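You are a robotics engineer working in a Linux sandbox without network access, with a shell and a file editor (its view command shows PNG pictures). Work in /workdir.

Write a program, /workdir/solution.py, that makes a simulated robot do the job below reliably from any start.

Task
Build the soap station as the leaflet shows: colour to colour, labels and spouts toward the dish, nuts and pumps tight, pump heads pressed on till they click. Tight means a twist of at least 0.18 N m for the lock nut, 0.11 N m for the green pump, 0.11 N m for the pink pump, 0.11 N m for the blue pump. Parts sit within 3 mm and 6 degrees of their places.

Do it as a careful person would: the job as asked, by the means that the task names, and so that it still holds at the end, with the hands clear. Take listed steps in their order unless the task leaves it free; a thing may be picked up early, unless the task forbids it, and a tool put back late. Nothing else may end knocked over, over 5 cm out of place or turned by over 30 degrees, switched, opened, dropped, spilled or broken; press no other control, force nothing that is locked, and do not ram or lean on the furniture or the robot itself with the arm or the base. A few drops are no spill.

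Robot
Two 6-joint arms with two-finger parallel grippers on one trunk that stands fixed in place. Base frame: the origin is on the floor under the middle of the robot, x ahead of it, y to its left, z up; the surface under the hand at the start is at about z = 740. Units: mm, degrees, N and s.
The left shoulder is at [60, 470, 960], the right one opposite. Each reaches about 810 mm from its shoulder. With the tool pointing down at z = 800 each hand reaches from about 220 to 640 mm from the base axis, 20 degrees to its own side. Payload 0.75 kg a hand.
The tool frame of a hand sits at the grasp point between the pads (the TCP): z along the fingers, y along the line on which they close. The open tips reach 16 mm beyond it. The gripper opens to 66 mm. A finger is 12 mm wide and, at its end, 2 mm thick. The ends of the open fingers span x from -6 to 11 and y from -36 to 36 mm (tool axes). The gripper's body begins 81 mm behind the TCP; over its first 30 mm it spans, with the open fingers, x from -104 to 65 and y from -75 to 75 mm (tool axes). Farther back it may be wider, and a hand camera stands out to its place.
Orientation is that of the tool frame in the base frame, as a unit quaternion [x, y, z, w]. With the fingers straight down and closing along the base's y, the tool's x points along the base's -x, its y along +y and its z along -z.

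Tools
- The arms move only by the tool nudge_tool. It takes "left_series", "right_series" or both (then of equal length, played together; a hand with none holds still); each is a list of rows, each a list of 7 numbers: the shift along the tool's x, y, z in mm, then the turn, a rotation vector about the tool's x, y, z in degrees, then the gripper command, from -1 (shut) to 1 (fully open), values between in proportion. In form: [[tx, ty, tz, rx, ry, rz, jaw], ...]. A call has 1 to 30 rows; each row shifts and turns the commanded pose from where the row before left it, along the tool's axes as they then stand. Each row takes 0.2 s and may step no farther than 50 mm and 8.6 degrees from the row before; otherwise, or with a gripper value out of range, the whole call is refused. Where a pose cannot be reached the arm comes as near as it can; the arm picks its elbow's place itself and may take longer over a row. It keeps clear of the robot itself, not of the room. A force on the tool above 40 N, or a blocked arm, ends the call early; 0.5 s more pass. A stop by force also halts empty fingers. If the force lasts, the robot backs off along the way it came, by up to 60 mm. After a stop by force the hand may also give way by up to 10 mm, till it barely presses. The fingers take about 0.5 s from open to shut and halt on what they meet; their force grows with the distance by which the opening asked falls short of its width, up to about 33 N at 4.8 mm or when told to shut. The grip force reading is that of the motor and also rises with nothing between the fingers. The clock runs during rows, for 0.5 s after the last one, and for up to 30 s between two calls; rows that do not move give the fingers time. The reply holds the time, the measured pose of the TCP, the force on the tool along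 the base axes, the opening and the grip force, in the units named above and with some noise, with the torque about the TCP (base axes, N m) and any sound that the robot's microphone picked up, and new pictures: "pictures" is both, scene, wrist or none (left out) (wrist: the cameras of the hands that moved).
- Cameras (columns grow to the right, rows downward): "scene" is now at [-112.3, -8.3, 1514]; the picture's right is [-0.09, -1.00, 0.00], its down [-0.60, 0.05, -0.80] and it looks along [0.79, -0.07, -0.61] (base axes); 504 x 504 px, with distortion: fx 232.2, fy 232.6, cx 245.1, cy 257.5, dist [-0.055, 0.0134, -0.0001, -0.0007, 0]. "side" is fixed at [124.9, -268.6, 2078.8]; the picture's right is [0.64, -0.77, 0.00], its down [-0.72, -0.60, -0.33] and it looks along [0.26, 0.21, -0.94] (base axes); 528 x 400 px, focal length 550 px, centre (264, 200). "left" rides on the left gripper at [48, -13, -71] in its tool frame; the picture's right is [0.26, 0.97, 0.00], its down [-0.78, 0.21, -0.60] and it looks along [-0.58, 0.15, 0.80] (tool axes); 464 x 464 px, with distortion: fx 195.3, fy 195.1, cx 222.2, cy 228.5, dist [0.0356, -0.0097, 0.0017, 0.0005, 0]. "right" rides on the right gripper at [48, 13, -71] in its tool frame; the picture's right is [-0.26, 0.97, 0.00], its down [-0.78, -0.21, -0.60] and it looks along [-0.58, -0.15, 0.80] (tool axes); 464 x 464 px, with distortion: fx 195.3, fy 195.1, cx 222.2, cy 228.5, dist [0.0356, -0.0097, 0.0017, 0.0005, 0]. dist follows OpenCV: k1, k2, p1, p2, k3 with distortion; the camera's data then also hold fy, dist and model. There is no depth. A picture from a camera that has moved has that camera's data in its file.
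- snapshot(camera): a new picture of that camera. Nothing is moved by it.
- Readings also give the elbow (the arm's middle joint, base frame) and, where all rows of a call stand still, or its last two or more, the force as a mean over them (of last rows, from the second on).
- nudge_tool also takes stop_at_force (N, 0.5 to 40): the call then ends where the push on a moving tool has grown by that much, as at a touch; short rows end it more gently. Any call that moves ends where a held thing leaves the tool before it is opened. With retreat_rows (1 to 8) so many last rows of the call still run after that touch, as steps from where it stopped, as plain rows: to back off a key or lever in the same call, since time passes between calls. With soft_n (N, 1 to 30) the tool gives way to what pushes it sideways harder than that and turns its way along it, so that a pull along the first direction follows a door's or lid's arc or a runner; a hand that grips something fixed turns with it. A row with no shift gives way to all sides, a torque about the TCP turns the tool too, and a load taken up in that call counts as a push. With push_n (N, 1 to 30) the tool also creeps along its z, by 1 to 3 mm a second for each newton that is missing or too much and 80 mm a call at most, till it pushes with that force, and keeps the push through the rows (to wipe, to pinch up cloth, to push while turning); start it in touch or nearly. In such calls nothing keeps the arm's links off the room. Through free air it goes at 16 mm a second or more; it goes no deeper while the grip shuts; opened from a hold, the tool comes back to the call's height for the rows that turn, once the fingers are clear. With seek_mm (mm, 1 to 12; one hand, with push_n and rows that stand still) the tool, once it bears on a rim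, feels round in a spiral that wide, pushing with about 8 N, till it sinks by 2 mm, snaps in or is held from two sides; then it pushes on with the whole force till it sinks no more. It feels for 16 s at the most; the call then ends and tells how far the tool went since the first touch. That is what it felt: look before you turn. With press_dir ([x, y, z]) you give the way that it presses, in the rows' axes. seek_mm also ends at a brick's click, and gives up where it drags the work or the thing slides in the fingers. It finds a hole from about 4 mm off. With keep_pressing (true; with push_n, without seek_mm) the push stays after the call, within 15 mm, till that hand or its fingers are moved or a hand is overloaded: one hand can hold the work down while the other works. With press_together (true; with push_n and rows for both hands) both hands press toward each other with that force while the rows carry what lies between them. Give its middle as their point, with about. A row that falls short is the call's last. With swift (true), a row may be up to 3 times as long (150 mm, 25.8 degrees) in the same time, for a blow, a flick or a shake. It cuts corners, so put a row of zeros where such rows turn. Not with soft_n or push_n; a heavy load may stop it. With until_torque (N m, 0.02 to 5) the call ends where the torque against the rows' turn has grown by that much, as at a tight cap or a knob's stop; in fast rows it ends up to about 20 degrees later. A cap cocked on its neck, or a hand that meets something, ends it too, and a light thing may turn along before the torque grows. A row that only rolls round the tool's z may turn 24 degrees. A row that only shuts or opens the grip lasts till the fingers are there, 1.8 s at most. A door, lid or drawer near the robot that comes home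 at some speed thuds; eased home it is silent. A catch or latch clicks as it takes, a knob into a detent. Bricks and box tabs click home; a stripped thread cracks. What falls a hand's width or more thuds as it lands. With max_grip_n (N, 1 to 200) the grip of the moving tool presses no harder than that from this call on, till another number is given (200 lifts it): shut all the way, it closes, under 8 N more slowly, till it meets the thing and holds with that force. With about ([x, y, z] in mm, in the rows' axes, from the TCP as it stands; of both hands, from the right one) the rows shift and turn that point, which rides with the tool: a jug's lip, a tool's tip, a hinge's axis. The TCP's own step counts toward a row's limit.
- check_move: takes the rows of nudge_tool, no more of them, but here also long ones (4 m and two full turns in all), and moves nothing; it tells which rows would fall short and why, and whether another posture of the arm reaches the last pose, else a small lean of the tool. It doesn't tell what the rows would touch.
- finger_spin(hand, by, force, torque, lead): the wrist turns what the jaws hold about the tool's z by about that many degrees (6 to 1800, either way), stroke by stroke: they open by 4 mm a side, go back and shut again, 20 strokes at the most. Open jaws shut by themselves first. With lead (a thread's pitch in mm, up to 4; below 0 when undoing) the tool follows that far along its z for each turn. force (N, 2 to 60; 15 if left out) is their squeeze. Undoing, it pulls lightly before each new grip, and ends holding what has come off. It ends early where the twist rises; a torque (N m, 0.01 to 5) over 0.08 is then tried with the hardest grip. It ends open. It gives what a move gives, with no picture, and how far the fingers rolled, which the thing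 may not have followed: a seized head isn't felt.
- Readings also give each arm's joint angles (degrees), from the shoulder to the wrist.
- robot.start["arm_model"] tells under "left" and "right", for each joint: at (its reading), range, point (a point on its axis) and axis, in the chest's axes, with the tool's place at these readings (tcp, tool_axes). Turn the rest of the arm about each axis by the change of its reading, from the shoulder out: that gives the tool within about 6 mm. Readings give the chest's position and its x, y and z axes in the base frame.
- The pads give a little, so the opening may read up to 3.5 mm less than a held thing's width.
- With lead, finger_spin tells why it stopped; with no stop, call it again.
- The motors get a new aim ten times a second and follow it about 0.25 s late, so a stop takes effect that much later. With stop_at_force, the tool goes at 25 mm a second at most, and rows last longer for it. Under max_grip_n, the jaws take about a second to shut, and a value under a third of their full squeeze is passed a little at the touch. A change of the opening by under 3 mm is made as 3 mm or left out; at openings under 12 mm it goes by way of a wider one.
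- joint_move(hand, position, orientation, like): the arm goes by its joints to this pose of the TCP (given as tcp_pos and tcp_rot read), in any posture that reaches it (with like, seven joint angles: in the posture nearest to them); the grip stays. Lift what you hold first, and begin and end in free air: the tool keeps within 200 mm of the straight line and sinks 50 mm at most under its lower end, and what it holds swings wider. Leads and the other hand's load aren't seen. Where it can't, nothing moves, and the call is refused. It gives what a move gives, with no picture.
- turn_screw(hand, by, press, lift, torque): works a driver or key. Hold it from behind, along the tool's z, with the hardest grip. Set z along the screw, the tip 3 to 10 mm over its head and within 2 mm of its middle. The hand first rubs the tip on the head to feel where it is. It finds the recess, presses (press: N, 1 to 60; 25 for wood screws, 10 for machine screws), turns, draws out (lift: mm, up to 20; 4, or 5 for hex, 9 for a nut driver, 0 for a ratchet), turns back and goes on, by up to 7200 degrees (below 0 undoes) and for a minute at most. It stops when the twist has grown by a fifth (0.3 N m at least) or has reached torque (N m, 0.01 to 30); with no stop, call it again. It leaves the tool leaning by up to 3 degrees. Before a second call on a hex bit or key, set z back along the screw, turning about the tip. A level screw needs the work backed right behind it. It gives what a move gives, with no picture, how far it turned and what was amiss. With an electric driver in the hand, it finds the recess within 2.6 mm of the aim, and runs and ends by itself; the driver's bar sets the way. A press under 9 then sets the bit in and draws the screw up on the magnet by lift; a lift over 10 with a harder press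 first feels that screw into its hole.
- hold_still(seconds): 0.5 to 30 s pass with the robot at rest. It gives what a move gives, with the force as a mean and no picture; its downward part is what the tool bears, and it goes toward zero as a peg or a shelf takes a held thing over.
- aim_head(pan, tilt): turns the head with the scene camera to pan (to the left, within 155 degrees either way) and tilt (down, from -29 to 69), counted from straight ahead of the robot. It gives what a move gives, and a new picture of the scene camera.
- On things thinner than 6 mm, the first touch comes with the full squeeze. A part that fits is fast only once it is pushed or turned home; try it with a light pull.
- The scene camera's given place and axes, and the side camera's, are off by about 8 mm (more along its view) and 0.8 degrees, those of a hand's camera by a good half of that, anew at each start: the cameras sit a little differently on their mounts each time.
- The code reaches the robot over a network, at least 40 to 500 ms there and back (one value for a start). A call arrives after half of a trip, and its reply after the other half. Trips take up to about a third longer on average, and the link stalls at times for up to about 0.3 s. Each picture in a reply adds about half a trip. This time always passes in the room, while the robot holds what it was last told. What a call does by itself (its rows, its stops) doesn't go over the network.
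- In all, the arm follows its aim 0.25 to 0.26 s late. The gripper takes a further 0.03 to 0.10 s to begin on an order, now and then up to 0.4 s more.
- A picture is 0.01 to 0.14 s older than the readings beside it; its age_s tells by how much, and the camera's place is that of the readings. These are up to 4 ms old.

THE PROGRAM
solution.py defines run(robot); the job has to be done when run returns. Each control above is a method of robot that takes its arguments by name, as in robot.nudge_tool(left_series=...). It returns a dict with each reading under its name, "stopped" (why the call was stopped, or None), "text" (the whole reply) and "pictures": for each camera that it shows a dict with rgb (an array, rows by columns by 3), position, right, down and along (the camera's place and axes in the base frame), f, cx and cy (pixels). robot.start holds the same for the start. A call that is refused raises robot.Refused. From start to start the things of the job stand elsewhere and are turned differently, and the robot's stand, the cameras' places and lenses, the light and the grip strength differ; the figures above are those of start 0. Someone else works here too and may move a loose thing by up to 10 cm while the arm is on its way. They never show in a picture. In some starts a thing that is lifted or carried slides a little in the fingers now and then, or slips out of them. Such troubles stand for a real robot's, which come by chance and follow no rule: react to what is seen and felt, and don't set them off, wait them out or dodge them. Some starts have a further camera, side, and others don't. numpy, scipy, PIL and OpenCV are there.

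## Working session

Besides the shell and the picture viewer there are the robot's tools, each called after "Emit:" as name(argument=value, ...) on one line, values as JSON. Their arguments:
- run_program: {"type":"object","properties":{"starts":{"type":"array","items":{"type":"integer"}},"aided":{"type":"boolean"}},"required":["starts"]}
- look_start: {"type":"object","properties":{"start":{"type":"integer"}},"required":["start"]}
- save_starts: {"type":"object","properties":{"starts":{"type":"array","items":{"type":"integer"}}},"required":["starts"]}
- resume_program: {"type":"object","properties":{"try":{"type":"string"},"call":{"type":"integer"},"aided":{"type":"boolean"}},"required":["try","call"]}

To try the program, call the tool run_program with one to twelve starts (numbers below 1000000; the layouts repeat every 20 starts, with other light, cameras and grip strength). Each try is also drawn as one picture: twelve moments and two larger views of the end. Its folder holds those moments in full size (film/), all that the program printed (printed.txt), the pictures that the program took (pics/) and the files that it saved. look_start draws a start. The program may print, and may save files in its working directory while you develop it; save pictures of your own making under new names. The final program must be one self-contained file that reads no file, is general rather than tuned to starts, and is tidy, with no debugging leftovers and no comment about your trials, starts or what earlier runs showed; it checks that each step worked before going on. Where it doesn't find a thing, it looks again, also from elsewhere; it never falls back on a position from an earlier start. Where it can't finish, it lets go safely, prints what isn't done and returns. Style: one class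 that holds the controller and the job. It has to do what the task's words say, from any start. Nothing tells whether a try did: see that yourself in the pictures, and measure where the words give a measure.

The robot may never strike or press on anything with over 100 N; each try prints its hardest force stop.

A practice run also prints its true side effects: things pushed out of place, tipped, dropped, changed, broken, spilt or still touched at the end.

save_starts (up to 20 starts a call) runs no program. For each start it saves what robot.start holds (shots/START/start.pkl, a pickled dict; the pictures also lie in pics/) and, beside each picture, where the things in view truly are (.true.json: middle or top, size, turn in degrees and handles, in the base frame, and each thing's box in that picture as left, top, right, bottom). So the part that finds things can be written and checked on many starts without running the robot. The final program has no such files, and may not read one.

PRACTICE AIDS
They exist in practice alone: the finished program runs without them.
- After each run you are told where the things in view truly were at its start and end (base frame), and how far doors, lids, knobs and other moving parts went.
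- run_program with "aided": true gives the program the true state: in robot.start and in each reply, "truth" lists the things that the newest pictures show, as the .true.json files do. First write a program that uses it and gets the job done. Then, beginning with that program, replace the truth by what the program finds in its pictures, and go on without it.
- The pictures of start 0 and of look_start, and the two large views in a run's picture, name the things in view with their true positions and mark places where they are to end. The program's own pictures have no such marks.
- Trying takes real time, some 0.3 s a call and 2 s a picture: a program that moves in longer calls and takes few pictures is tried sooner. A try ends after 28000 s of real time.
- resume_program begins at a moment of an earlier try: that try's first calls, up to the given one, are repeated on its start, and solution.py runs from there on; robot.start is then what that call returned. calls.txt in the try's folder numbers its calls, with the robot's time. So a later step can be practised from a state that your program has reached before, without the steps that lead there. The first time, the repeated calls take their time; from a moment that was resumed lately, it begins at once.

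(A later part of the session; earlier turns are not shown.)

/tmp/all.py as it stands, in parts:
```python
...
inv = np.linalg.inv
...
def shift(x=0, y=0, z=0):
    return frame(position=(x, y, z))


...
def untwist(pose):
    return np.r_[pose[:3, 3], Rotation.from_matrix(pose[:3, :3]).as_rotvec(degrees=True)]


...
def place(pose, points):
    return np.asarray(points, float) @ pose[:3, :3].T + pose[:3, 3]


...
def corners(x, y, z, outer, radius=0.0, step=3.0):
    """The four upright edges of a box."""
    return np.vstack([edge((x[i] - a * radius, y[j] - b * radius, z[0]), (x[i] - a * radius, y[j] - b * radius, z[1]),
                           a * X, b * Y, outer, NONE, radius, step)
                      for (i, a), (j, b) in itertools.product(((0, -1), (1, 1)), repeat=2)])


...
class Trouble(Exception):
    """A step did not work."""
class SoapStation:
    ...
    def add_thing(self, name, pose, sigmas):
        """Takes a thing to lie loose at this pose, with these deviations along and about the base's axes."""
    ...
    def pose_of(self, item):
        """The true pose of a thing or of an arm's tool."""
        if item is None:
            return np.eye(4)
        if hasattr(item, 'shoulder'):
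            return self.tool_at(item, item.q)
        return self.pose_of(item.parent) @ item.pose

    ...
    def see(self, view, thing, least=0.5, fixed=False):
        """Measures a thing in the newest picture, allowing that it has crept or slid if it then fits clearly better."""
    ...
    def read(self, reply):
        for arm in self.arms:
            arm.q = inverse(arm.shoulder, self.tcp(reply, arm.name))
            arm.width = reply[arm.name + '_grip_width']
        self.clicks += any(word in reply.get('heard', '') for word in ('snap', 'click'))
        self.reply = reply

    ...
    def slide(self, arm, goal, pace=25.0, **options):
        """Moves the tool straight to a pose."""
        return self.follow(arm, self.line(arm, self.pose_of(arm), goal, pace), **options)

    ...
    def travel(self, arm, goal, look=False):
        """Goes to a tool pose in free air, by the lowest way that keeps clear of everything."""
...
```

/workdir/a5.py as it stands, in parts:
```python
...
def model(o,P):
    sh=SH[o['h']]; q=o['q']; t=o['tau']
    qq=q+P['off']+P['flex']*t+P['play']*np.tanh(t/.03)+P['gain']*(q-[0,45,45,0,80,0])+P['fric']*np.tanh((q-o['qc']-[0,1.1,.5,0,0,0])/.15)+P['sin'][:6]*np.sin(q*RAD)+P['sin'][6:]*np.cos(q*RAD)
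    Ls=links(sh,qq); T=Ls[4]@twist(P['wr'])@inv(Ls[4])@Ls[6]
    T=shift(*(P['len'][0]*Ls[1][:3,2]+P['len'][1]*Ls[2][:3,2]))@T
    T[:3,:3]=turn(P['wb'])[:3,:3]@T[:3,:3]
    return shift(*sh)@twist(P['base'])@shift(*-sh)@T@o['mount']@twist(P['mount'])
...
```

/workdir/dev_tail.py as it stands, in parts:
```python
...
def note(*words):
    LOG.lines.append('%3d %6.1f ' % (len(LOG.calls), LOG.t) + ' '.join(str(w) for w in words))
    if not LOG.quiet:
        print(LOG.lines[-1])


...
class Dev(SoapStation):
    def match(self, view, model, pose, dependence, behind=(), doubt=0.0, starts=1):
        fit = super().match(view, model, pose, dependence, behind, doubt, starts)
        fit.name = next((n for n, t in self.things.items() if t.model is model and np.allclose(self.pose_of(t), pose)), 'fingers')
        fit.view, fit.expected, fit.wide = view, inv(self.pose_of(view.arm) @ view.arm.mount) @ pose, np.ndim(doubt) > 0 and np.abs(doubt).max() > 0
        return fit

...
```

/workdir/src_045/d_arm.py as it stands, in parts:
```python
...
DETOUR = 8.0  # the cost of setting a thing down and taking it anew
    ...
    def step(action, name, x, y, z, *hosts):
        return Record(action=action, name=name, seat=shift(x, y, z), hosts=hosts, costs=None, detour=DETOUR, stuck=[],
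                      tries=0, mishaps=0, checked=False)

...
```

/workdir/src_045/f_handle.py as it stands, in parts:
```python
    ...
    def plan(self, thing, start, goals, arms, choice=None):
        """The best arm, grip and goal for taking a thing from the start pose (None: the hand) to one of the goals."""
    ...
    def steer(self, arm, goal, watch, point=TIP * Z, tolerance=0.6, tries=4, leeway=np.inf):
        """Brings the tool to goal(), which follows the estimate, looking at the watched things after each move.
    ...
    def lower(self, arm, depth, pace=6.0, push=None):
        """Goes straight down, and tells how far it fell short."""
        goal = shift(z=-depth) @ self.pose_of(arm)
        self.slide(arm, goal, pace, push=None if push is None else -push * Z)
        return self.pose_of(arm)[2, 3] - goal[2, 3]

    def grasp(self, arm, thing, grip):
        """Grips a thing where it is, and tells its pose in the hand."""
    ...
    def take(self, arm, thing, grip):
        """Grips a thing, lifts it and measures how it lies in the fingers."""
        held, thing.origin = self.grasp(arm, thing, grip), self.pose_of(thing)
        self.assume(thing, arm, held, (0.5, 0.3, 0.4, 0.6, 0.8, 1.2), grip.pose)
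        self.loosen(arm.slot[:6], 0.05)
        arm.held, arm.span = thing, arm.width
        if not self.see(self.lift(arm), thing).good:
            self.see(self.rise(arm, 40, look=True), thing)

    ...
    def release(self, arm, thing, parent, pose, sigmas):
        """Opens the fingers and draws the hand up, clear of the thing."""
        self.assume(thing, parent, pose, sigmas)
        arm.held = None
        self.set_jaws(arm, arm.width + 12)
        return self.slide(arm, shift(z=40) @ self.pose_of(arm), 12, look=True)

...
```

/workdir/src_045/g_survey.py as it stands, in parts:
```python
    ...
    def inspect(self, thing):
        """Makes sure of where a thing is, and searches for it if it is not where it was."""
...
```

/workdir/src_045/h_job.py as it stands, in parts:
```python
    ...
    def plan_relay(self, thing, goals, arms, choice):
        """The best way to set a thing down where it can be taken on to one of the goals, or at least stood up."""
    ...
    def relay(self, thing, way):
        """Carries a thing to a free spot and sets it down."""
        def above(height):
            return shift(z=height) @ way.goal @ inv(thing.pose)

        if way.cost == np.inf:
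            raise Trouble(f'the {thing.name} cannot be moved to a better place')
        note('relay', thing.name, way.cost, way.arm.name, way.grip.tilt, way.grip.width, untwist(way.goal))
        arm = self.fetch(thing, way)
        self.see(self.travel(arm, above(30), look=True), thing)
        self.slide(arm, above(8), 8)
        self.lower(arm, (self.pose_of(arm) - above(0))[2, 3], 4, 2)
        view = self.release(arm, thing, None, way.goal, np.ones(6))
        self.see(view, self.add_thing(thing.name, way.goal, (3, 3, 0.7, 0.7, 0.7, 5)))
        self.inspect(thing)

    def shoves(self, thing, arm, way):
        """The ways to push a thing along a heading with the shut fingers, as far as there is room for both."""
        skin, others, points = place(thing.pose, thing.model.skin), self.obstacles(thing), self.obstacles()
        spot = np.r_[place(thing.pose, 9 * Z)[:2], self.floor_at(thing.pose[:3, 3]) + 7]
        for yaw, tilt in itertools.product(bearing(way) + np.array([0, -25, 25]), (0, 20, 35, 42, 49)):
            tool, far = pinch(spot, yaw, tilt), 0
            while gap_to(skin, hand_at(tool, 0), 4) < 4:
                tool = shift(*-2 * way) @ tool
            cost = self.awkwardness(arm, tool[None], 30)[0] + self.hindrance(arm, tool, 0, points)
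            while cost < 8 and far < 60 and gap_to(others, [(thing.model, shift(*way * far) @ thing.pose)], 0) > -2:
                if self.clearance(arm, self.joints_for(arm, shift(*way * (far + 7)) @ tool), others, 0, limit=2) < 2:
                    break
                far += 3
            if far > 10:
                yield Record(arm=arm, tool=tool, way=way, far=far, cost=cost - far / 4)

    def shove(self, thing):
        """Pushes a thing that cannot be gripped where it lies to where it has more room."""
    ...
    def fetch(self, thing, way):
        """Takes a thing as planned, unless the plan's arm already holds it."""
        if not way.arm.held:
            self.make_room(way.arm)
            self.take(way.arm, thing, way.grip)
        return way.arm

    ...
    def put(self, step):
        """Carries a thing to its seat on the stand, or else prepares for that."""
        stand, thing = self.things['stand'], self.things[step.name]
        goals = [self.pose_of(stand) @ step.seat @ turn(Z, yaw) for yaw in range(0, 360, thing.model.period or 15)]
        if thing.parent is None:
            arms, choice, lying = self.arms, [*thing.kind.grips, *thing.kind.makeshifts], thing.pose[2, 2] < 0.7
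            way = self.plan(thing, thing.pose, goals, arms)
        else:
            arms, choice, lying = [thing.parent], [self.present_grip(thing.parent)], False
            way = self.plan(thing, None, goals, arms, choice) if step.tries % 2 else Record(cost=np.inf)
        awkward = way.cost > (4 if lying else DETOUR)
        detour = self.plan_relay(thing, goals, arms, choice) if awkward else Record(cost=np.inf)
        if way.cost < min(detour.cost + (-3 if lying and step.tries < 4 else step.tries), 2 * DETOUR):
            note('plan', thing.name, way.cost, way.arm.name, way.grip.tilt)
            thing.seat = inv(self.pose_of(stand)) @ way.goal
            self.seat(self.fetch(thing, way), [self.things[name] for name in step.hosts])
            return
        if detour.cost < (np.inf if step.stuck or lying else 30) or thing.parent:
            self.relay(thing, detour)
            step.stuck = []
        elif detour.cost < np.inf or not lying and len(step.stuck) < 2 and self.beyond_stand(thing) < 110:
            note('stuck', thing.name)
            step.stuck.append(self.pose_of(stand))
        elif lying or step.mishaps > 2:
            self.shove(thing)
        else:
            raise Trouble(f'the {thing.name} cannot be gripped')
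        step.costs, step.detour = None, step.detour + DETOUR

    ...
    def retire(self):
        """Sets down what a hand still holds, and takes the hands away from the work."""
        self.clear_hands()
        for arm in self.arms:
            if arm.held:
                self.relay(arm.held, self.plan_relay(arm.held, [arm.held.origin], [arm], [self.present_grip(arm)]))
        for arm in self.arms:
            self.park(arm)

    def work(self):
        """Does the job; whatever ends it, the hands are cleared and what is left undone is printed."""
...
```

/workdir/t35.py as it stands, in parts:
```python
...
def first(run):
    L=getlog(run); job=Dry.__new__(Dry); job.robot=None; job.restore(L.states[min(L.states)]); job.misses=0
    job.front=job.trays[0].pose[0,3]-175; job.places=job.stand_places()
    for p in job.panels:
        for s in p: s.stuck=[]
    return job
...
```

```bash
cd /workdir && cat src/d_arm.py && cat build.py full.py x14.py e1.py
```

```text
# ---------------------------------------------------------------- what an arm can do

JOINT_LOW, JOINT_HIGH = np.array([-120, -30, 18, -100, 12, -168]), np.array([120, 78, 150, 100, 122, 168])
STIFFNESS = np.array([43, 265, 227, 10.4, 37, 10.4]) * 1000 * RAD * RAD  # N mm of work per square degree
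ARM_ERRORS = (0.6, 0.4, 0.4, 2.2, 2.2, 2.2,  # deviations of the joints' readings,
              4.5, 4.5, 7, 0.5, 0.5, 0.5,  # of the camera's place on the hand
              5, 5, 6, 0.3, 0.3, 0.3)  # and of the shoulder's place
STROKE = 290.0  # how far the wrist rolls in one stroke of screwing
TORQUE_NOISE, THREAD_DRAG = 0.035, 0.04  # N m
DETOUR = 8.0  # the cost of setting a thing down and taking it anew
UPRIGHT = np.eye(4)
# Ways in which a thing may have slid: share of its slack, penalty on its fit, number of searches.
SLIDES = (0, 0, 1), (0.1, 1.5, 1), (1, 5, 1), (4, 7, 12)
FINGERS = {side: finger_model(side) for side in (-1, 1)}
PALM = shape([np.zeros((0, 21))], [box((-28, 28), (-78, 78), (-110, -64)), box((-108, -20), (-29, 29), (-138, -79)),
                                   box((20, 68), (-29, 29), (-94, -58)), box((-38, 38), (-38, 38), (-225, -105))])
PLINTH = np.array([(190, y, z) for y in range(-600, 600, 5) for z in (810, 835)])  # the edge of the robot's own base
FOREARM_BODY = shape([np.zeros((0, 21))], [cylinder(0, 0, (-FOREARM, 30), 42)])


def sag(q):
    """How far the joints come to rest beyond their aims under the arm's weight."""
    return np.array([0, 0.45 + 1.2 * np.sin(q[1] * RAD), 0.55, 0, 0, 0])


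def friction(q):
    """How far an aim has to lead before its joint moves."""
    return np.array([0.26, 0.4 + 0.5 * np.sin(q[1] * RAD), 0.42, 0.1, 0.13, 0.25])


def effort(q):
    """How awkward a posture is; infinite beyond the joints' limits."""
    room = np.minimum(q - JOINT_LOW, JOINT_HIGH - q)
    cost = (np.maximum(1 - room / (10, 10, 27, 60, 25, 30), 0) ** 2) @ (1, 1, 6, 2, 2, 2) + np.abs(q[..., 5]) / 300
    return np.where(room.min(-1) < 0, np.inf, cost + np.maximum(30 - q[..., 2], 0) ** 2 / 12)


def pointing(point, yaw, tilt=0.0, lean=0.0):
    """The tool at a point, fingers down, its camera looking toward yaw, its fingers tilted that way too."""
    return upright(*point, yaw) @ turn(X, lean) @ turn(Y, 180 - tilt)


def pinch(point, yaw, tilt=0.0):
    """The tool's pose for holding with the ends of the pads, the fingertips reaching down to a point."""
    rise = 6 * abs(np.cos(tilt * RAD)) + 9.8 * max(np.sin(tilt * RAD), 0)
    return pointing(point + rise * Z, yaw, tilt) @ shift(z=6 - TIP)


def withdrawn(tool, height, back=0):
    """A tool pose moved away from a grip: up to back mm along the fingers, then upward in the plane between them."""
    back = min(back, height)
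    return shift(*(height - back) * unit(Z - tool[:3, 1] * tool[2, 1])) @ tool @ shift(z=-back)


def fingers_at(width):
    return [(model, shift(y=side * width / 2)) for side, model in FINGERS.items()]


def hand_at(tool, width):
    """The fingers and the body of a gripper, as (model, pose)."""
    return [(model, tool @ pose) for model, pose in fingers_at(width)] + [(PALM, tool)]


def eased(steps):
    """The shares of a way after each row, with a gentle start and end."""
    sizes = np.r_[0.4, np.ones(max(int(np.ceil(steps - 0.8)), 0)), 0.4] if steps > 0.4 else np.ones(1)
    return np.cumsum(sizes) / sizes.sum()


def gap_to(points, bodies, limit):
    """The least distance, up to limit, between points and bodies, given as (model, pose)."""
    for model, pose in bodies:
        ends = place(pose, model.corners)
        near = points[points[:, 2] > ends[:, 2].min() - limit]
        near = near[((near > ends.min(0) - limit) & (near < ends.max(0) + limit)).all(1)]
        if len(near):
            limit = min(limit, distances(model.planes, place(inv(pose), near)).min())
        if limit < -5:
            break
    return limit


def crowding(tool, width, points, least=0.0, back=0):
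    """How near the hand comes to these points on its way down to a tool pose; infinite if nearer than least."""
    gap = gap_to(points, [body for z in (0, 15, 40, 70) for body in hand_at(withdrawn(tool, z, back), width + 8)], 6)
    return np.inf if gap < least else 3 * (1 - gap / 6) ** 2 + 2 * max(-1.5 - gap, 0)


def apart(first, second):
    """How far the stand's feet lie apart at two of its poses."""
    return norm((place(first, STAND_FEET) - place(second, STAND_FEET))[:, :2], axis=1).max()


def grips(width, low, yaws, at=(0, 0), tilts=range(-40, 51, 10), cost=0.0):
    """Ways to hold a thing, in its frame: across this width, with the fingertips low mm above its foot."""
    return [Record(pose=pinch(np.array([*at, low]), yaw, tilt), width=width, tilt=tilt, cost=cost, back=0)
            for yaw in yaws for tilt in tilts]


def long_grips(width, low):
    """Ways to hold a long flat thing across its width, best at its middle."""
    return [grip for x in (0, -30, 30) for grip in grips(width, low, LENGTHWISE, (x, 0), cost=abs(x) / 30)]


def tall_grips(width, low):
    """Ways to hold a tall round thing; those cost more in which the hand's camera sees it end on."""
    return [grip for tilt in ANY_TILT
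            for grip in grips(width, low, ROUND, tilts=[tilt], cost=max(2.5 - abs(tilt + 34) / 9, 0))]


def side_grips(width, height, cost, step=10):
    """Ways to hold a lying thing across its axis, this far along it."""
    return [Record(pose=upright(0, 0, height, yaw) @ turn(Y, 180 - tilt) @ shift(z=5 - TIP), width=width,
                   tilt=tilt, cost=cost, back=0)
            for yaw in range(0, 360, step) for side in (-1, 1) for tilt in side * np.arange(50, 131, 20)]


def rim_grips(thickness, radius, cost):
    """Ways to hold a lying disc by its faces, the fingertips reaching in to this radius, even under something."""
    return [Record(pose=upright(0, 0, thickness / 2, yaw) @ turn(X, side) @ shift(z=-radius - TIP),
                   width=thickness, tilt=90, cost=cost, back=35)
            for yaw in range(0, 360, 5) for side in (-90, 90)]


def handling(lift, entry, home, ways, poses=(UPRIGHT,), rest=0.0, twist=0.0, travel=0.0, makeshifts=(),
             plain=0.52, seeks=0, firmness=1.0):
    """How a kind of part is handled.

    lift: the rise that frees it
    entry, home, rest: how far above its seat it meets its opening, is surely in it, and comes to lie
    ways: its grips; makeshifts: those that serve only to move it to a better place
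    poses: how it may stand or lie on a floor
    twist, travel: the torque and the turning that its thread takes
    plain: the share of its outline that must show
    seeks: how often the hand may feel round with it
    firmness: how far it is trusted not to slide in the fingers
    """
    screwed, pressed = (0.4, 0.4, 2.5, 0.3, 0.3, 0.5), (0.8, 0.8, 2.5, 1.5, 1.5, 6)
    play = screwed if twist else pressed if rest else (1.2, 1.2, 0.4, 0.3, 0.3, 1.5)
    return Record(lift=lift, entry=entry, home=home, rest=rest, twist=twist, travel=travel, grips=ways, poses=poses,
                  makeshifts=makeshifts, plain=plain, seeks=seeks, firmness=firmness, play=play)


def lying(radius):
    return shift(z=radius) @ turn(Y, 90)


ROUND, LENGTHWISE, ANY_TILT = range(0, 360, 15), (0, 180), range(-120, 121, 10)
KINDS = {
    'dish': handling(30, 6, 1.2, long_grips(44, 7.5), plain=0.68, seeks=2),
    'grid': handling(30, 11.8, 2.4, long_grips(36, 12.5)),
    'bottle': handling(35, 20, 2.5, tall_grips(22, 88), [UPRIGHT, lying(21.85)], firmness=0.35,
                       makeshifts=side_grips(43.7, 30, 2, 90) + side_grips(43.7, 55, 1.5, 90)),
    'bar': handling(40, 27.5, 2.5, long_grips(37.8, 0), [UPRIGHT, shift(z=12)]),
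    'nut': handling(30, 14, 11.2, grips(24.6, 3, ROUND, tilts=ANY_TILT), [UPRIGHT, lying(12.3)],
                    rest=7.7, twist=0.18, travel=2200),
    'pump': handling(95, 15.3, 11, tall_grips(30, 3), [shift(z=74), lying(15)], rest=6, twist=0.11, travel=720,
                     makeshifts=side_grips(15, 27.5, 2) + side_grips(5, -28, 3) + side_grips(5, -60, 3.5)
                     + rim_grips(18.4, 8.5, 2.5)),
    'head': handling(30, 11, 7.9, grips(22.8, 3, (-120, -105, -90, -75, -60))
                     + grips(22.8, 3, (60, 75, 90, 105, 120), cost=0.5), rest=5.5, seeks=2),
}
STAND_GRIPS = [grip for x in (-103, -82, -57, -28, 0, 28, 57, 82, 103)
               for grip in grips(59.7, 20, LENGTHWISE, (x, ROW), cost=abs(x) / 110)]
STAND_GRIPS += [grip for x in (-100, 100) for grip in grips(40, 20, (-90, 90), (x, ROW), cost=1.5)]


def kind_of(name):
    return None if name.endswith('tray') else next((KINDS[word] for word in name.split() if word in KINDS), None)


def leaflet_steps(pockets, pumps):
    """The leaflet's panels, each a list of steps, with seats in the stand's frame; hosts are what a thing goes onto.

    pockets tells where each colour goes, pumps in which order the pumps are taken.
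    """
    def step(action, name, x, y, z, *hosts):
        return Record(action=action, name=name, seat=shift(x, y, z), hosts=hosts, costs=None, detour=DETOUR, stuck=[],
                      tries=0, mishaps=0, checked=False)

    return [[step('put', 'dish', 0, -34, 12)],
            [step('put', 'grid', 0, -34, 16, 'dish')],
            [step('put', colour + ' bottle', x, ROW, 12) for colour, x in pockets.items()],
            [step('put', 'bar', 0, ROW, 97, *(colour + ' bottle' for colour in pockets))],
            [step(action, f'nut {k + 1}', x, ROW, BAR_TOP) for action in ('put', 'screw') for k, x in enumerate(POSTS)],
            [step(action, colour + ' pump', pockets[colour], ROW, 109, colour + ' bottle')
             for colour in pumps for action in ('put', 'screw')],
            [step(action, colour + ' head', x, ROW, 136, colour + ' pump')
             for actions in (('put', 'press'), ('turn',)) for colour, x in pockets.items() for action in actions]]
"""build.py final | build.py EXP.py [RUN CALL]"""
import sys,glob,pickle,zlib,base64
src='\n\n'.join(open(f).read() if not open(f).read().startswith('    ') else '\0'+open(f).read() for f in sorted(glob.glob('/workdir/src/[a-z]_*.py'))).replace('\n\n\0','\n')
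if sys.argv[1]!='final':
    state=''
    if len(sys.argv)>2:
        state=base64.b64encode(zlib.compress(pickle.load(open(f'runs/{sys.argv[2]}/log.pkl','rb'))['states'][int(sys.argv[3])])).decode()
    src+=open('/workdir/dev_tail.py').read()+'\n\nSTATE = %r\nBASE = %d\n\n'%(state,int(sys.argv[3]) if state else 0)+open(sys.argv[1]).read()
if sys.argv[1]=='final':
    import re
    src=''.join(l for l in src.splitlines(True) if not re.match(r'\s*(note\(|self\.checkpoint\()',l))
    src=re.sub(r'\n{4,}','\n\n\n',src)
compile(src,'solution.py','exec'); open('/workdir/solution.py','w').write(src); print(len(src.split('\n')),'lines')
def experiment(s): s.work()
def experiment(s):
    s.prepare()
    for k in range(3):
        step = s.pending()[0]
        try:
            s.advance(); s.checkpoint('advanced'); break
        except Trouble as t:
            note('TROUBLE', t); s.checkpoint('trouble'); s.recover(step); s.checkpoint('recovered')
def S(f,a,b):
    p='src/'+f; s=open(p).read(); assert s.count(a)==1,(f,a,s.count(a)); open(p,'w').write(s.replace(a,b))
S('g_survey.py','''        """Measures an arm's errors in pictures of the stand and of its fingers, and returns the pictures."""
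        for _ in range(3):
            stand, views, seen = self.things['stand'], [], 0
            for view in self.look_round(arm, place(stand.pose, 22 * Z), 6, (265, 330)):
                seen += self.see(view, stand, 0.65, fixed=True).good
                views.append(view)
            if seen >= 4:
                break
            self.park(arm)
            self.find_stand()
''','''        """Measures an arm's errors in pictures of the stand and of its fingers, and returns the pictures.

        From afar the stand looks much the same either way round its row of pockets, so both are compared here.
        """
        for _ in range(4):
            stand, views, fits, rivals = self.things['stand'], [], [], []
            for view in self.look_round(arm, place(stand.pose, 22 * Z), 6, (265, 330)):
                fits.append(self.see(view, stand, 0.65, fixed=True))
                rivals.append(self.match(view, stand.model, stand.pose @ ABOUT_FACE, self.dependence(stand)))
                views.append(view)
            note('way round', np.round([fit.share for fit in fits], 2), np.round([fit.share for fit in rivals], 2))
            if sum(rival.share > max(fit.share, 0.65) for fit, rival in zip(fits, rivals)) >= 4:
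                self.add_thing('stand', stand.pose @ ABOUT_FACE, (12, 12, 0.3, 0.1, 0.1, 1.5))
                self.pockets = dict(zip(reversed(self.pockets), POCKETS))
            elif sum(fit.good for fit in fits) >= 4:
                break
            else:
                self.park(arm)
                self.find_stand()
''')
S('c_things.py','''STAND_LEVELS =''','''ABOUT_FACE = upright(0, 2 * ROW, 0, 180)  # turns the stand round the middle of its row of pockets
STAND_LEVELS =''')
```

```bash
cd /workdir && ls runs | tail -30 | tr '\n' ' '; echo; cat dev_tail.py | head -80; cat tr.py; cat x12.py x13.py
```

```text
042_start270 042_start271 042_start276 042_start278 042_start279 043_start281 043_start283 043_start285 043_start286 043_start287 043_start291 043_start292 043_start293 043_start294 043_start295 043_start297 043_start299 044_start291 045_start300 045_start302 045_start303 045_start304 045_start308 045_start309 045_start310 045_start311 045_start316 045_start317 045_start318 045_start319 


# ======================================================================== development harness
import pickle, time, traceback, base64, zlib
np.set_printoptions(precision=2, suppress=True, linewidth=200)
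NAMES = {'soap station stand': 'stand', 'drip dish': 'dish', 'drip grid': 'grid', 'lock bar': 'bar', 'pump bottle tray': 'left tray',
         'soap stand tray': 'right tray', 'soap station leaflet': 'leaflet', 'lock nut': 'nut'}
for _c in COLOURS:
    NAMES.update({_c + ' pump bottle': _c + ' bottle', _c + ' pump': _c + ' pump', _c + ' pump head': _c + ' head'})
LOG = Record(calls=[], fits=[], lines=[], shots=0, t=0.0, states={}, truth={}, quiet=True)


def note(*words):
    LOG.lines.append('%3d %6.1f ' % (len(LOG.calls), LOG.t) + ' '.join(str(w) for w in words))
    if not LOG.quiet:
        print(LOG.lines[-1])


class Logged:
    def __init__(self, robot):
        self.robot, self.Refused, self.start = robot, robot.Refused, robot.start
        LOG.start = {k: v for k, v in robot.start.items()}

    def __getattr__(self, name):
        if name == 'truth': raise AttributeError(name)
        def call(**args):
            try:
                r = getattr(self.robot, name)(**args)
            except self.Refused as e:
                LOG.calls.append((name, args, str(e))); note('REFUSED', name, e); raise
            light = {k: v for k, v in r.items() if k != 'pictures'}
            light['pictures'] = {c: {**{k: v for k, v in p.items() if k != 'rgb'}, 'sum': int(np.asarray(p['rgb']).sum())} for c, p in r.get('pictures', {}).items()}
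            LOG.calls.append((name, args, light)); LOG.t = r.get('time_s', LOG.t)
            if r.get('pictures') and r.get('truth'): self.truth = {i: t for i, t in enumerate(r['truth'])}
            if r.get('stopped'): note('STOPPED', name, r['stopped'])
            known = ('time_s', 'left_', 'right_', 'head pan', 'chest', 'head pan', 'left joints', 'right joints', 'truth', 'text', 'pictures', 'stopped', 'stops so far')
            extra = {k: v for k, v in r.items() if not k.startswith(known)}
            if extra: note(name, extra)
            return r
        return call


def true_pose(t):
    name = NAMES.get(t['name'], '')
    pose = upright(*t['centre'][:2], t['foot_top_z'][0], t['yaw'])
    if name.endswith('pump'): pose = pose @ shift(z=70)
    if name.endswith('head'): pose = pose @ shift(y=21.5)
    if name.endswith('tray'): pose = pose @ turn(Z, 90)
    return pose




class Dev(SoapStation):
    def match(self, view, model, pose, dependence, behind=(), doubt=0.0, starts=1):
        fit = super().match(view, model, pose, dependence, behind, doubt, starts)
        fit.name = next((n for n, t in self.things.items() if t.model is model and np.allclose(self.pose_of(t), pose)), 'fingers')
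        fit.view, fit.expected, fit.wide = view, inv(self.pose_of(view.arm) @ view.arm.mount) @ pose, np.ndim(doubt) > 0 and np.abs(doubt).max() > 0
        return fit

    def absorb(self, fit, least):
        super().absorb(fit, least); view = fit.view
        LOG.fits.append(dict(call=len(LOG.calls), name=fit.name, arm=view.arm.name, expected=fit.expected, pose=fit.pose, good=fit.good, cov=fit.cov,
                             width=view.arm.width, mount=view.arm.mount, cam=self.pose_of(view.arm) @ view.arm.mount, q=view.arm.q, share=fit.share,
                             world={n: self.pose_of(t) for n, t in self.things.items()}))
        if fit.count or fit.share: note('   fit', fit.name, ({4: 'FAR', 1: 'SLID', 0.1: 'ok crept'}.get(getattr(fit, 'slid', 0), 'ok ')) if fit.good else 'BAD', 'share %.2f n %d off %.1f' % (fit.share, fit.count, fit.off), fit.away.round(1))
        return fit

    def follow(self, arm, path, look=False, push=None, **options):
        q0, aim0 = arm.q, arm.aim
        view = super().follow(arm, path, look, push, **options)
        if getattr(LOG, 'moves', False): note('      want', path[-1] - q0, 'err', arm.q - path[-1], 'tcp', (self.tool_at(arm, arm.q) - self.tool_at(arm, path[-1]))[:3, 3].round(1))
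        return view

    def checkpoint(self, label):
        state = {k: v for k, v in vars(self).items() if k not in ('robot', 'views', 'reply')}
        for t in self.things.values(): t.model = t.kind = None
        LOG.states[len(LOG.calls)] = pickle.dumps(state)
        self.relink()
        note('=====', label)
import sys,re
run=sys.argv[1]; a=int(sys.argv[2]) if len(sys.argv)>2 else 0; b=int(sys.argv[3]) if len(sys.argv)>3 else 99999; mode=sys.argv[4] if len(sys.argv)>4 else ''
out=[]
for l in open(f'/workdir/runs/{run}/trace.txt'):
    w=l.split()
    if not w: continue
    if not w[0].isdigit(): out.append(l.rstrip()[:160]); continue
    if not a<=int(w[0])<=b or 'stops so far' in l: continue
    t=' '.join(w[2:]); t=re.sub(r'-?\d+\.\d*(e-?\d+)?',lambda m:('%.2f'%float(m[0]) if 'share' in t[:m.start()][-7:] or 'torque' in t or 'twist' in t else '%.1f'%float(m[0])).replace('.0 ',' '),t); t=re.sub(r'-?0\.0\b','0',t).replace('[ ','[').replace(' ]',']'); t=re.sub(r'\.0\b','',t)
    if w[2]=='fit' and (' ok ' in t and 'f' not in mode or 'fingers' in t): continue
    if w[2] in('locate','label') and int(w[0])<30: continue
    if 's' in mode and w[2] not in ('TROUBLE','STOPPED','truth','relay','drag','plan','twist','confirm','REFUSED','cpu','locate'): continue
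    if w[2]=="sunk" and out and "v" not in mode: out[-1]+=' >'+t[5:].strip('[]').split()[2]; continue
    if w[2]=='lag' and 'v' not in mode: out[-1]+=' '+t[4:]; continue
    if w[2]=="roll" and out and "v" not in mode: out[-1]+=' %s:%s'%(w[3].split('.')[0],w[5][:4]); continue
    out.append(w[0]+' '+t[:150])
print('\n'.join(out))
class Enough(Exception): pass
def experiment(s):
    first=s.pending()[0]; first.tries=0; first.costs=None; check=s.checkpoint
    def checkpoint(label):
        check(label)
        if s.done(first): raise Enough()
    s.__class__.checkpoint=lambda self,label,f=Dev.checkpoint: (f(self,label), (_ for _ in ()).throw(Enough()) if self.done(first) else None)
    try: s.assemble()
    except Enough: note('enough')
    except Trouble as t: note('GAVE UP',t)
def experiment(s):
    for st in s.pending(): st.costs=None
    try: s.assemble()
    except Trouble as t: note('GAVE UP',t)
```

```bash
cd /workdir && cat src/g_fasten.py && sed -n 1,236p src/g_survey.py | grep -n "def " 
```

```text
    # ------------------------------------------------------------ screwing and pressing

    def accesses(self, points, action):
        """The ways in which the fingertips may come down on each of these points, tilted away from a shoulder."""
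        most, usual = (6, 3) if action == 'screw' else (30, 15)
        for arm, tilt in itertools.product(self.arms, np.linspace(0, most, 5)):
            outward = np.tile(np.eye(4), (len(points), 1, 1))
            outward[:, :3, :3] = Rotation.from_rotvec(np.outer(bearing((points - arm.shoulder).T) * RAD, Z)).as_matrix()
            outward[:, :3, 3] = points
            tools = outward @ pointing(ORIGIN, 0, tilt) @ shift(z=-TIP)
            yield Record(arm=arm, tilt=tilt, tools=tools, cost=self.awkwardness(arm, tools, 10) + (tilt / usual) ** 2)

    def access(self, point, action):
        """The best arm for working down on a point, and its tool's pose, told from that point."""
        way = min(self.accesses(point[None], action), key=lambda way: way.cost[0])
        if way.cost[0] == np.inf:
            raise Trouble('no arm reaches that far')
        self.make_room(way.arm)
        return way.arm, shift(*-point) @ way.tools[0]

    def roll(self, arm, angle, step=24.0, look=False, **options):
        """Turns the last joint alone; tells the torque that it then bears, and whether it was stopped."""
        count, aim = int(abs(angle) / step) + 1, arm.aim + angle * np.eye(6)[5]
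        view = self.nudge(arm, [[0, 0, 0, 0, 0, float(angle / count), arm.jaw]] * count, look, **options)
        torque = -np.dot(self.reply[arm.name + '_ft_torque'], self.tcp(self.reply, arm.name)[:3, 2])
        stopped, arm.aim = self.reply['stopped'], arm.q if self.reply['stopped'] else aim
        if stopped:
            view = self.play(arm, [np.r_[aim[:5], arm.q[5]]], look)
        note('roll', arm.q[5].round(1), 'torque %.3f' % torque, arm.width)
        return Record(torque=torque * np.sign(angle), stopped=stopped, view=view)

    def screw(self, thing):
        """Runs a nut or pump down its thread by strokes of the wrist, and tightens it."""
        stand, kind = self.things['stand'], thing.kind
        arm, tool = self.access(place(self.pose_of(stand), (*thing.seat[:2, 3], BAR_TOP)), 'screw')
        width, watch, frictions = kind.grips[0].width, [stand, self.things['bar'], thing], [0.11]
        push, met = 0, thing.turned > 0.8 * kind.travel

        def goal(height=0.0):
            axis = place(self.pose_of(stand), (*thing.pose[:2, 3], BAR_TOP + 13))
            pose = shift(*axis + height * Z) @ tool @ shift(z=8.5 - 0.25 * angle_between(tool[:3, 2], -Z))
            return pose @ turn(Z, -STROKE / 2 - self.joints_for(arm, pose)[5]) @ shift(x=-1)

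        arm.jaw = (width + 13) / 33 - 1
        self.watch(self.travel(arm, goal(55), look=True), *watch)
        self.steer(arm, lambda: goal(32), watch, tolerance=1.5)
        for _ in range(14):
            self.steer(arm, goal, watch, 8 * Z, tolerance=1.0, tries=3, leeway=9)
            self.level(arm, goal()[2, 3])
            self.set_jaws(arm, 0)
            note('stroke', _, arm.name, 'left', self.off_seat(thing)[:3], untwist(inv(goal()) @ self.pose_of(arm)), arm.width)
            if abs(arm.width - width + 1) > 3:
                raise Trouble(f'the {thing.name} is not in the fingers')
            load = max(push, 2 * (thing.turned < 200))
            if load:
                self.lower(arm, 1, 3, load)
            yaw, thing.twist = yaw_of(self.pose_of(stand)), 0.0
            if met:
                self.tighten(arm, thing, np.mean(frictions))
            if thing.twist < 0.5 * kind.twist and arm.width > 15:
                met = self.run_down(arm, thing, frictions)
                if met:
                    self.tighten(arm, thing, np.mean(frictions))
            if load:
                self.relax(arm)
            self.set_jaws(arm, width + 13)
            self.loosen(thing.slot, (0, 0, 1.5, 0, 0, 0))
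            to_go = max(1 - thing.turned / kind.travel, 0) * (thing.twist < 0.5 * kind.twist)
            thing.pose[2, 3] = thing.seat[2, 3] + kind.rest * to_go
            if self.tight(thing):
                self.watch(self.slide(arm, shift(z=40) @ self.pose_of(arm), 12, look=True), *watch)
                return
            if self.pose_of(arm)[2, 3] < goal(1)[2, 3]:
                self.slide(arm, shift(z=goal(3)[2, 3] - self.pose_of(arm)[2, 3]) @ self.pose_of(arm), 6)
            back = self.roll(arm, -STROKE / 2 - arm.q[5], look=True)
            frictions.append(back.torque)
            self.watch(back.view, stand)
            if abs(wrap(yaw_of(self.pose_of(stand)) - yaw)) > 4:
                push = min(push + 5, 10)
        raise Trouble(f'the {thing.name} does not get tight')

    def run_down(self, arm, thing, frictions):
        """One stroke, slow and watched where the thread may end; tells whether it met more than friction."""
        stand = self.things['stand']
        yaw = yaw_of(self.pose_of(stand))
        while arm.q[5] < STROKE / 2 - 30:
            free, left, before = 0.8 * thing.kind.travel - thing.turned, STROKE / 2 - arm.q[5], arm.q[5]
            if free > 60:
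                turned = self.roll(arm, min(free, left), 24, until_torque=0.07)
            else:
                turned = self.roll(arm, min(75, left), 10, look=True, until_torque=0.07)
                if not self.see(turned.view, stand).good or abs(wrap(yaw_of(self.pose_of(stand)) - yaw)) > 4:
                    turned.stopped = True
            thing.turned += arm.q[5] - before
            if turned.stopped or turned.torque > np.mean(frictions) + 0.12:
                return True
            frictions.append(turned.torque - THREAD_DRAG)
        return False

    def tighten(self, arm, thing, friction):
        """Turns on by small steps while the twist rises, until it has clearly passed the one asked for."""
        twists = []
        while (len(twists) < 12 and thing.twist <= thing.kind.twist + 0.04
               and arm.q[5] < JOINT_HIGH[5] and arm.width > 15):
            twists.append(self.roll(arm, 2.5).torque - friction)
            surely = max(sum(twists[-count:]) / count - 2 * TORQUE_NOISE / np.sqrt(count) for count in (1, 2, 3))
            thing.twist = max(thing.twist, surely if surely > 0.06 else 0)
            if len(twists) >= 5 and surely < 0.02:
                break
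        note('twist', thing.name, thing.twist)

    @staticmethod
    def tight(thing):
        return thing.twist > thing.kind.twist + 0.02

    def level(self, arm, height):
        """Brings the tool to within a little of a height."""
        for _ in range(3):
            excess = self.pose_of(arm)[2, 3] - height
            if -1.5 < excess < 2.5:
                break
            self.lower(arm, excess - 0.5)

    def bear_down(self, arm, thing, clicks):
        """Pushes down ever harder until more than so many clicks have been heard."""
        aim = arm.aim
        for force in range(4, 33, 4):
            if self.clicks > clicks or self.reply['stopped']:
                break
            self.play(arm, [aim + self.strain(arm, arm.q, -share * Z) for share in (force - 2, force)], may_stop=True)
            note('press', force, place(inv(self.pose_of(self.things['stand'])), place(self.pose_of(arm), TIP * Z)), self.reply[arm.name + '_force'])
        self.relax(arm)
        thing.clicked = self.clicks > clicks

    def press(self, thing, again):
        """Presses a head down with the shut fingers until it clicks or, if pressed again, is found to be home."""
        stand = self.things['stand']
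        watch = stand, self.things['bar'], thing

        def top():
            return place(self.pose_of(thing), thing.model.corners[:, 2].max() * Z)

        arm, tool = self.access(top(), 'press')
        arm.jaw = -1.0
        self.watch(self.travel(arm, shift(*top() + 30 * Z) @ tool, look=True), *watch)
        self.steer(arm, lambda: shift(*top() + 5 * Z) @ tool, watch, tolerance=1.0)
        clicks = self.clicks
        self.lower(arm, place(self.pose_of(arm), TIP * Z)[2] - top()[2], 3, 2)
        self.bear_down(arm, thing, clicks)
        home = place(self.pose_of(stand) @ thing.seat, thing.model.corners)[:, 2].max()
        thing.clicked |= again and place(self.pose_of(arm), TIP * Z)[2] - home < 0.5 * thing.kind.rest
        if thing.clicked:
            thing.pose[2, 3] = thing.seat[2, 3]
        self.watch(self.slide(arm, shift(z=30) @ self.pose_of(arm), 8, look=True), *watch)
        if not thing.clicked:
            raise Trouble(f'the {thing.name} does not click')

    def align(self, thing):
        """Turns a head on its pump so that its spout points to the dish."""
        stand = self.things['stand']
        way = self.plan(thing, self.pose_of(thing), [self.pose_of(stand) @ thing.seat], self.arms)
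        if way.cost == np.inf:
            raise Trouble(f'the {thing.name} cannot be gripped')
        self.make_room(way.arm)
        self.grasp(way.arm, thing, way.grip)
        axis, back = shift(*self.pose_of(thing)[:3, 3]), turn(Z, -yaw_of(thing.pose))
        self.slide(way.arm, axis @ back @ inv(axis) @ self.pose_of(way.arm), 4)
        self.watch(self.release(way.arm, thing, stand, thing.pose @ back, thing.kind.play), stand, thing)
        note('aligned', self.off_seat(thing))
3:    def look_round(self, arm, target, count, distances=(250, 330)):
24:    def nearest_arm(self, point):
30:    def posed(self, views):
37:    def within(tray, point):
40:    def floor_at(self, point):
43:    def check_trays(self, views):
58:    def locate(self, name, views, centre, radius, cell=2, tries=4, raised=0):
65:        def vacant(pose):
68:        def attempt(seed, rest):
95:    def search(self, name, centre, views=()):
117:    def labels(self, bottle, views):
123:    def find_label(self, bottle, views):
132:    def inspect(self, thing):
144:    def find_stand(self):
165:    def calibrate(self, arm):
191:    def survey(self):
206:    def find_parts(self, sides):
226:    def find_front(self, views):
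```

```bash
cd /workdir && cat > t60.py <<'E'
import glob,re,collections
rows=[]
for f in sorted(glob.glob('runs/0[34]*/trace.txt')):
    run=f.split('/')[1]
    if int(run[:3])<34: continue
    cur=None
    for l in open(f):
        w=l.split()
        if len(w)<3: continue
        if w[2]=='plan':
            m=re.match(r'\s*\d+\s+\S+ plan (.*?) ([\d.]+) (left|right) (-?\d+)',l)
            if m: cur=dict(run=run,name=m[1],cost=float(m[2]),tilt=int(m[4]),n=0,ok=False); rows.append(cur)
        elif w[2]=='hover' and cur: cur['n']+=1
        elif w[2]=='left' and cur: cur['ok']=True; cur=None
for kind in ('nut','pump','head','bottle','bar','dish','grid'):
    d=collections.defaultdict(list)
    for r in rows:
        if kind in r['name'].split() and r['n']: d[r['tilt']].append(r['n'] if r['ok'] else -r['n'])
    print(kind)
    for t in sorted(d): print('  tilt',t,len(d[t]),dict(sorted(collections.Counter(d[t]).items())))
E
python t60.py; tail -40 dev_tail.py
```

```text
nut
  tilt 10 17 {1: 17}
  tilt 20 11 {1: 11}
  tilt 30 12 {1: 11, 2: 1}
  tilt 40 14 {1: 12, 2: 1, 3: 1}
  tilt 50 8 {1: 3, 2: 3, 3: 1, 5: 1}
pump
  tilt -50 2 {1: 2}
  tilt 0 52 {1: 52}
  tilt 10 17 {1: 17}
  tilt 20 4 {1: 4}
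  tilt 30 1 {1: 1}
  tilt 40 1 {1: 1}
  tilt 50 13 {1: 10, 2: 1, 3: 1, 5: 1}
head
  tilt -30 4 {1: 4}
  tilt -20 14 {1: 14}
  tilt -10 29 {1: 29}
  tilt 0 14 {1: 14}
  tilt 10 16 {1: 16}
  tilt 20 10 {1: 10}
  tilt 30 2 {1: 2}
bottle
  tilt -10 8 {-8: 1, 1: 6, 7: 1}
  tilt 0 68 {1: 68}
  tilt 10 12 {1: 12}
  tilt 20 4 {1: 4}
  tilt 30 1 {1: 1}
  tilt 40 2 {1: 2}
bar
  tilt -40 6 {1: 5, 2: 1}
  tilt -30 6 {1: 3, 2: 2, 6: 1}
  tilt -20 9 {1: 6, 2: 2, 3: 1}
  tilt 0 2 {1: 1, 2: 1}
  tilt 10 5 {1: 4, 2: 1}
  tilt 20 1 {5: 1}
  tilt 40 2 {1: 1, 2: 1}
dish
  tilt 10 10 {-4: 1, 1: 7, 2: 1, 3: 1}
  tilt 20 4 {1: 4}
  tilt 30 8 {-4: 1, 1: 6, 4: 1}
  tilt 40 12 {1: 7, 2: 5}
grid
  tilt -40 1 {2: 1}
  tilt -30 5 {1: 5}
  tilt -20 4 {1: 3, 5: 1}
  tilt -10 1 {2: 1}
  tilt 0 1 {1: 1}
  tilt 10 1 {2: 1}
  tilt 20 3 {1: 2, 2: 1}
  tilt 30 12 {1: 9, 2: 3}
  tilt 40 3 {1: 2, 6: 1}

    def checkpoint(self, label):
        state = {k: v for k, v in vars(self).items() if k not in ('robot', 'views', 'reply')}
        for t in self.things.values(): t.model = t.kind = None
        LOG.states[len(LOG.calls)] = pickle.dumps(state)
        self.relink()
        note('=====', label)
        if hasattr(self.robot, 'truth'):
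            T = self.robot.truth; st = next((true_pose(t) for t in T.values() if NAMES.get(t['name'], '') == 'stand'), None)
            for t in T.values():
                if st is not None and label.split(' ', 1)[-1].rstrip(' 12') == NAMES.get(t['name'], ''): note('  truth', t['name'], untwist(inv(st) @ true_pose(t)).round(1)[[0, 1, 2, 5]])

    def restore(self, blob):
        vars(self).update(pickle.loads(blob))
        for t in self.things.values(): vars(t).setdefault('missed', False); vars(t).setdefault('slips', [])
        for p in self.panels:
            for t in p:
                if not hasattr(t, 'mishaps'): t.mishaps, t.tries, t.costs = 0, t.tries // 2, None
                vars(t).setdefault('detour', DETOUR)
        self.relink()

    def relink(self):
        for n, t in self.things.items(): t.model, t.kind = model_of(n), kind_of(n)


def run(robot):
    t0 = time.process_time()
    if STATE:
        job = Dev.__new__(Dev); job.robot, job.views = Logged(robot), []; LOG.calls += [('', {}, '')] * BASE
        job.restore(zlib.decompress(base64.b64decode(STATE))); job.read(robot.start)
    else:
        job = Dev(Logged(robot))
    try:
        experiment(job)
    except Exception:
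        note(traceback.format_exc()[-500:]); print(traceback.format_exc()[-150:])
    note('cpu %.0f' % (time.process_time() - t0))
    if LOG.quiet:
        pickle.dump(vars(LOG), open('log.pkl', 'wb')); open('trace.txt', 'w').write('\n'.join(LOG.lines) + '\n')
    return job
```

```bash
cd /workdir && cat > e1.py <<'E'
def S(f,a,b):
    p='src/'+f; s=open(p).read(); assert s.count(a)==1,(f,a,s.count(a)); open(p,'w').write(s.replace(a,b))
S('f_handle.py','''        held, thing.origin = self.grasp(arm, thing, grip), self.pose_of(thing)
''','''        held, thing.origin, thing.taken = self.grasp(arm, thing, grip), self.pose_of(thing), self.pose_of(arm)
''')
S('d_arm.py','''tries=0, mishaps=0, checked=False)''','''tries=0, mishaps=0, balked=False, checked=False)''')
S('h_job.py','''        """Carries a thing to a free spot and sets it down."""
        def above(height):
            return shift(z=height) @ way.goal @ inv(thing.pose)

        if way.cost == np.inf:
            raise Trouble(f'the {thing.name} cannot be moved to a better place')
        note('relay', thing.name, way.cost, way.arm.name, way.grip.tilt, way.grip.width, untwist(way.goal))
        arm = self.fetch(thing, way)
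        self.see(self.travel(arm, above(30), look=True), thing)
        self.slide(arm, above(8), 8)
        self.lower(arm, (self.pose_of(arm) - above(0))[2, 3], 4, 2)
        view = self.release(arm, thing, None, way.goal, np.ones(6))
        self.see(view, self.add_thing(thing.name, way.goal, (3, 3, 0.7, 0.7, 0.7, 5)))
        self.inspect(thing)
''','''        """Carries a thing to a free spot and sets it down."""
        def above(height):
            return shift(z=height) @ way.goal @ inv(thing.pose)

        note('relay', thing.name, way.cost, way.arm.name, way.grip.tilt, way.grip.width, untwist(way.goal))
        arm = self.fetch(thing, way)
        self.see(self.travel(arm, above(30), look=True), thing)
        self.set_down(arm, way.goal, above)

    def give_back(self, arm):
        """Sets the held thing down where it was taken, foot first, with the hand turned as it was then."""
        thing = arm.held
        foot, lift = thing.model.corners[:, 2].min() * Z, thing.kind.lift

        def above(height):
            point = foot * height / lift
            aside = place(thing.origin, point) - place(thing.taken @ thing.pose, point)
            return shift(*aside + height * Z) @ thing.taken

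        note('give back', thing.name)
        self.see(self.travel(arm, above(lift + 10), look=True), thing)
        self.steer(arm, lambda: above(lift), [thing], place(thing.pose, foot), 1.5, 2)
        self.set_down(arm, thing.origin, above)

    def set_down(self, arm, spot, above):
        """Lowers the held thing onto a spot and lets go; above(height) is the tool's pose with it that high up."""
        thing = arm.held
        self.slide(arm, above(8), 8)
        self.lower(arm, (self.pose_of(arm) - above(0))[2, 3], 4, 2)
        view = self.release(arm, thing, None, spot, np.ones(6))
        self.see(view, self.add_thing(thing.name, spot, (3, 3, 0.7, 0.7, 0.7, 5)))
''')
S('h_job.py','''        """Carries a thing to its seat on the stand, or else prepares for that."""
        stand, thing = self.things['stand'], self.things[step.name]
''','''        """Carries a thing to its seat on the stand, or else prepares for that.

        What has not gone in is set down and taken anew; a pump, being hard to set down, gets more tries first.
        """
        stand, thing, pump = self.things['stand'], self.things[step.name], step.name.endswith('pump')
''')
S('h_job.py','''            way = self.plan(thing, None, goals, arms, choice) if step.tries % 2 else Record(cost=np.inf)
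        awkward = way.cost > (4 if lying else DETOUR)
        detour = self.plan_relay(thing, goals, arms, choice) if awkward else Record(cost=np.inf)
        if way.cost < min(detour.cost + (-3 if lying and step.tries < 4 else step.tries), 2 * DETOUR):
''','''            anew = step.tries % (4 if pump else 2) == 0
            way = Record(cost=np.inf) if anew else self.plan(thing, None, goals, arms, choice)
        awkward = step.balked or way.cost > (4 if lying else DETOUR)
        detour = self.plan_relay(thing, goals, arms, choice) if awkward else Record(cost=np.inf)
        haste = -2 * DETOUR if step.balked else -3 if lying and step.tries < 4 else step.tries
        if way.cost < min(detour.cost + haste, 2 * DETOUR):
''')
S('h_job.py','''        if detour.cost < (np.inf if step.stuck or lying else 30) or thing.parent:
            self.relay(thing, detour)
            step.stuck = []
''','''        if detour.cost < (np.inf if step.stuck or lying or thing.parent else 30):
            self.relay(thing, detour)
            step.stuck, step.balked = [], False
            self.inspect(thing)
        elif thing.parent:
            self.give_back(thing.parent)
            step.balked = not pump
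            self.inspect(thing)
''')
S('h_job.py','''        """Sets down what a hand still holds, and takes the hands away from the work."""''','''        """Puts back what a hand still holds, and takes the hands away from the work."""''')
S('h_job.py','''                self.relay(arm.held, self.plan_relay(arm.held, [arm.held.origin], [arm], [self.present_grip(arm)]))
''','''                self.give_back(arm)
''')
S('h_job.py','''    @staticmethod
    def present_grip(arm):
        return Record(pose=inv(arm.held.pose), width=arm.width, tilt=0, cost=0, back=0)

''','')
S('h_job.py','''            arms, choice, lying = [thing.parent], [self.present_grip(thing.parent)], False
''','''            present = Record(pose=inv(thing.pose), width=thing.parent.width, tilt=0, cost=0, back=0)
            arms, choice, lying = [thing.parent], [present], False
''')
E
python e1.py && grep -n "present_grip\|\.relay(\|\.origin" src/*.py; sed -i "s/vars(t).setdefault('detour', DETOUR)/vars(t).setdefault('detour', DETOUR); vars(t).setdefault('balked', False)/" dev_tail.py; grep "=====\| plan \| relay " runs/042_start271/trace.txt | cut -c1-110; sed -n 132,143p src/g_survey.py; grep -n "rack\|RACK" src/c_things.py
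```

```text
src/f_handle.py:128:        held, thing.origin, thing.taken = self.grasp(arm, thing, grip), self.pose_of(thing), self.pose_of(arm)
src/h_job.py:30:        if thing.parent is not None and thing.kind.lift < 50 and self.floor_at(thing.origin[:3, 3]) == TRAY_FLOOR:
src/h_job.py:31:            spots.append(thing.origin)
src/h_job.py:75:            aside = place(thing.origin, point) - place(thing.taken @ thing.pose, point)
src/h_job.py:81:        self.set_down(arm, thing.origin, above)
src/h_job.py:161:            self.relay(thing, detour)
 26   88.5 ===== surveyed
 44  158.7 plan dish 4.492467302708096 right 40
 83  244.6 ===== put dish
 92  281.1 ===== put dish
 92  281.1 plan grid 4.514771684352156 right 30
125  351.6 ===== put grid
129  372.2 ===== put grid
181  494.1 plan green bottle 1.0002252989003004 left 20
206  545.1 ===== put green bottle
206  545.1 plan pink bottle 0.5033944794536023 left -10
229  596.7 ===== put pink bottle
229  596.7 plan blue bottle 0.19805420652093605 left 10
253  643.4 ===== put blue bottle
256  655.3 ===== put blue bottle
256  655.3 plan bar 8.003763244079556 right -40
280  719.9 ===== put bar
284  736.2 ===== put bar
284  736.2 plan nut 1 1.3308421278118199 right 30
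303  778.2 ===== put nut 1
303  778.2 ===== put nut 2
321  831.9 plan nut 2 10.459627483572152 right 50
357  918.0 ===== put nut 2
441 1089.2 ===== screw nut 1
547 1298.5 ===== screw nut 2
550 1311.5 ===== screw nut 2
550 1311.5 plan pink pump 0.8079686954476503 left 0
576 1360.4 ===== put pink pump
607 1423.3 ===== screw pink pump
607 1423.3 plan blue pump 0.7646714910055123 left 0
631 1469.8 ===== put blue pump
666 1538.9 ===== screw blue pump
666 1538.9 relay green pump 6.504578789199844 left 90 15 [520.81 573.9  755.   -54.2   77.67  54.2 ]
688 1603.4 ===== put green pump
688 1603.4 plan green pump 2.269345719608608 left 50
714 1662.8 ===== put green pump
746 1724.6 ===== screw green pump
749 1738.2 ===== screw green pump
749 1738.2 plan green head 2.3433549444223933 left -10
775 1794.3 ===== put green head
775 1794.3 plan pink head 0.7263082952999204 left -10
803 1846.3 ===== put pink head
803 1846.3 plan blue head 1.4977472705974897 left 20
815 1883.2 ===== put blue head
815 1883.2 plan blue head 1.6323036780215054 left 30
844 1942.8 ===== put blue head
847 1952.7 ===== turn blue head
    def inspect(self, thing):
        """Makes sure of where a thing is, and searches for it if it is not where it was."""
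        centre, views, seen = place(self.pose_of(thing), thing.model.centre), [], 0
        for view in self.look_round(self.nearest_arm(centre), centre, 5, (220, 300)):
            views.append(view)
            fit = self.see(view, thing, 0.5 if thing.kind else 0.6)
            seen += fit.good
            if seen >= 2 and 2 * seen > len(views):
                self.check_trays(views)
                return
        self.search(thing.name, centre, views)

116:def tray_model(rack):
120:    if rack:
124:    return shape(edges, solids, period=360 if rack else 180)
```

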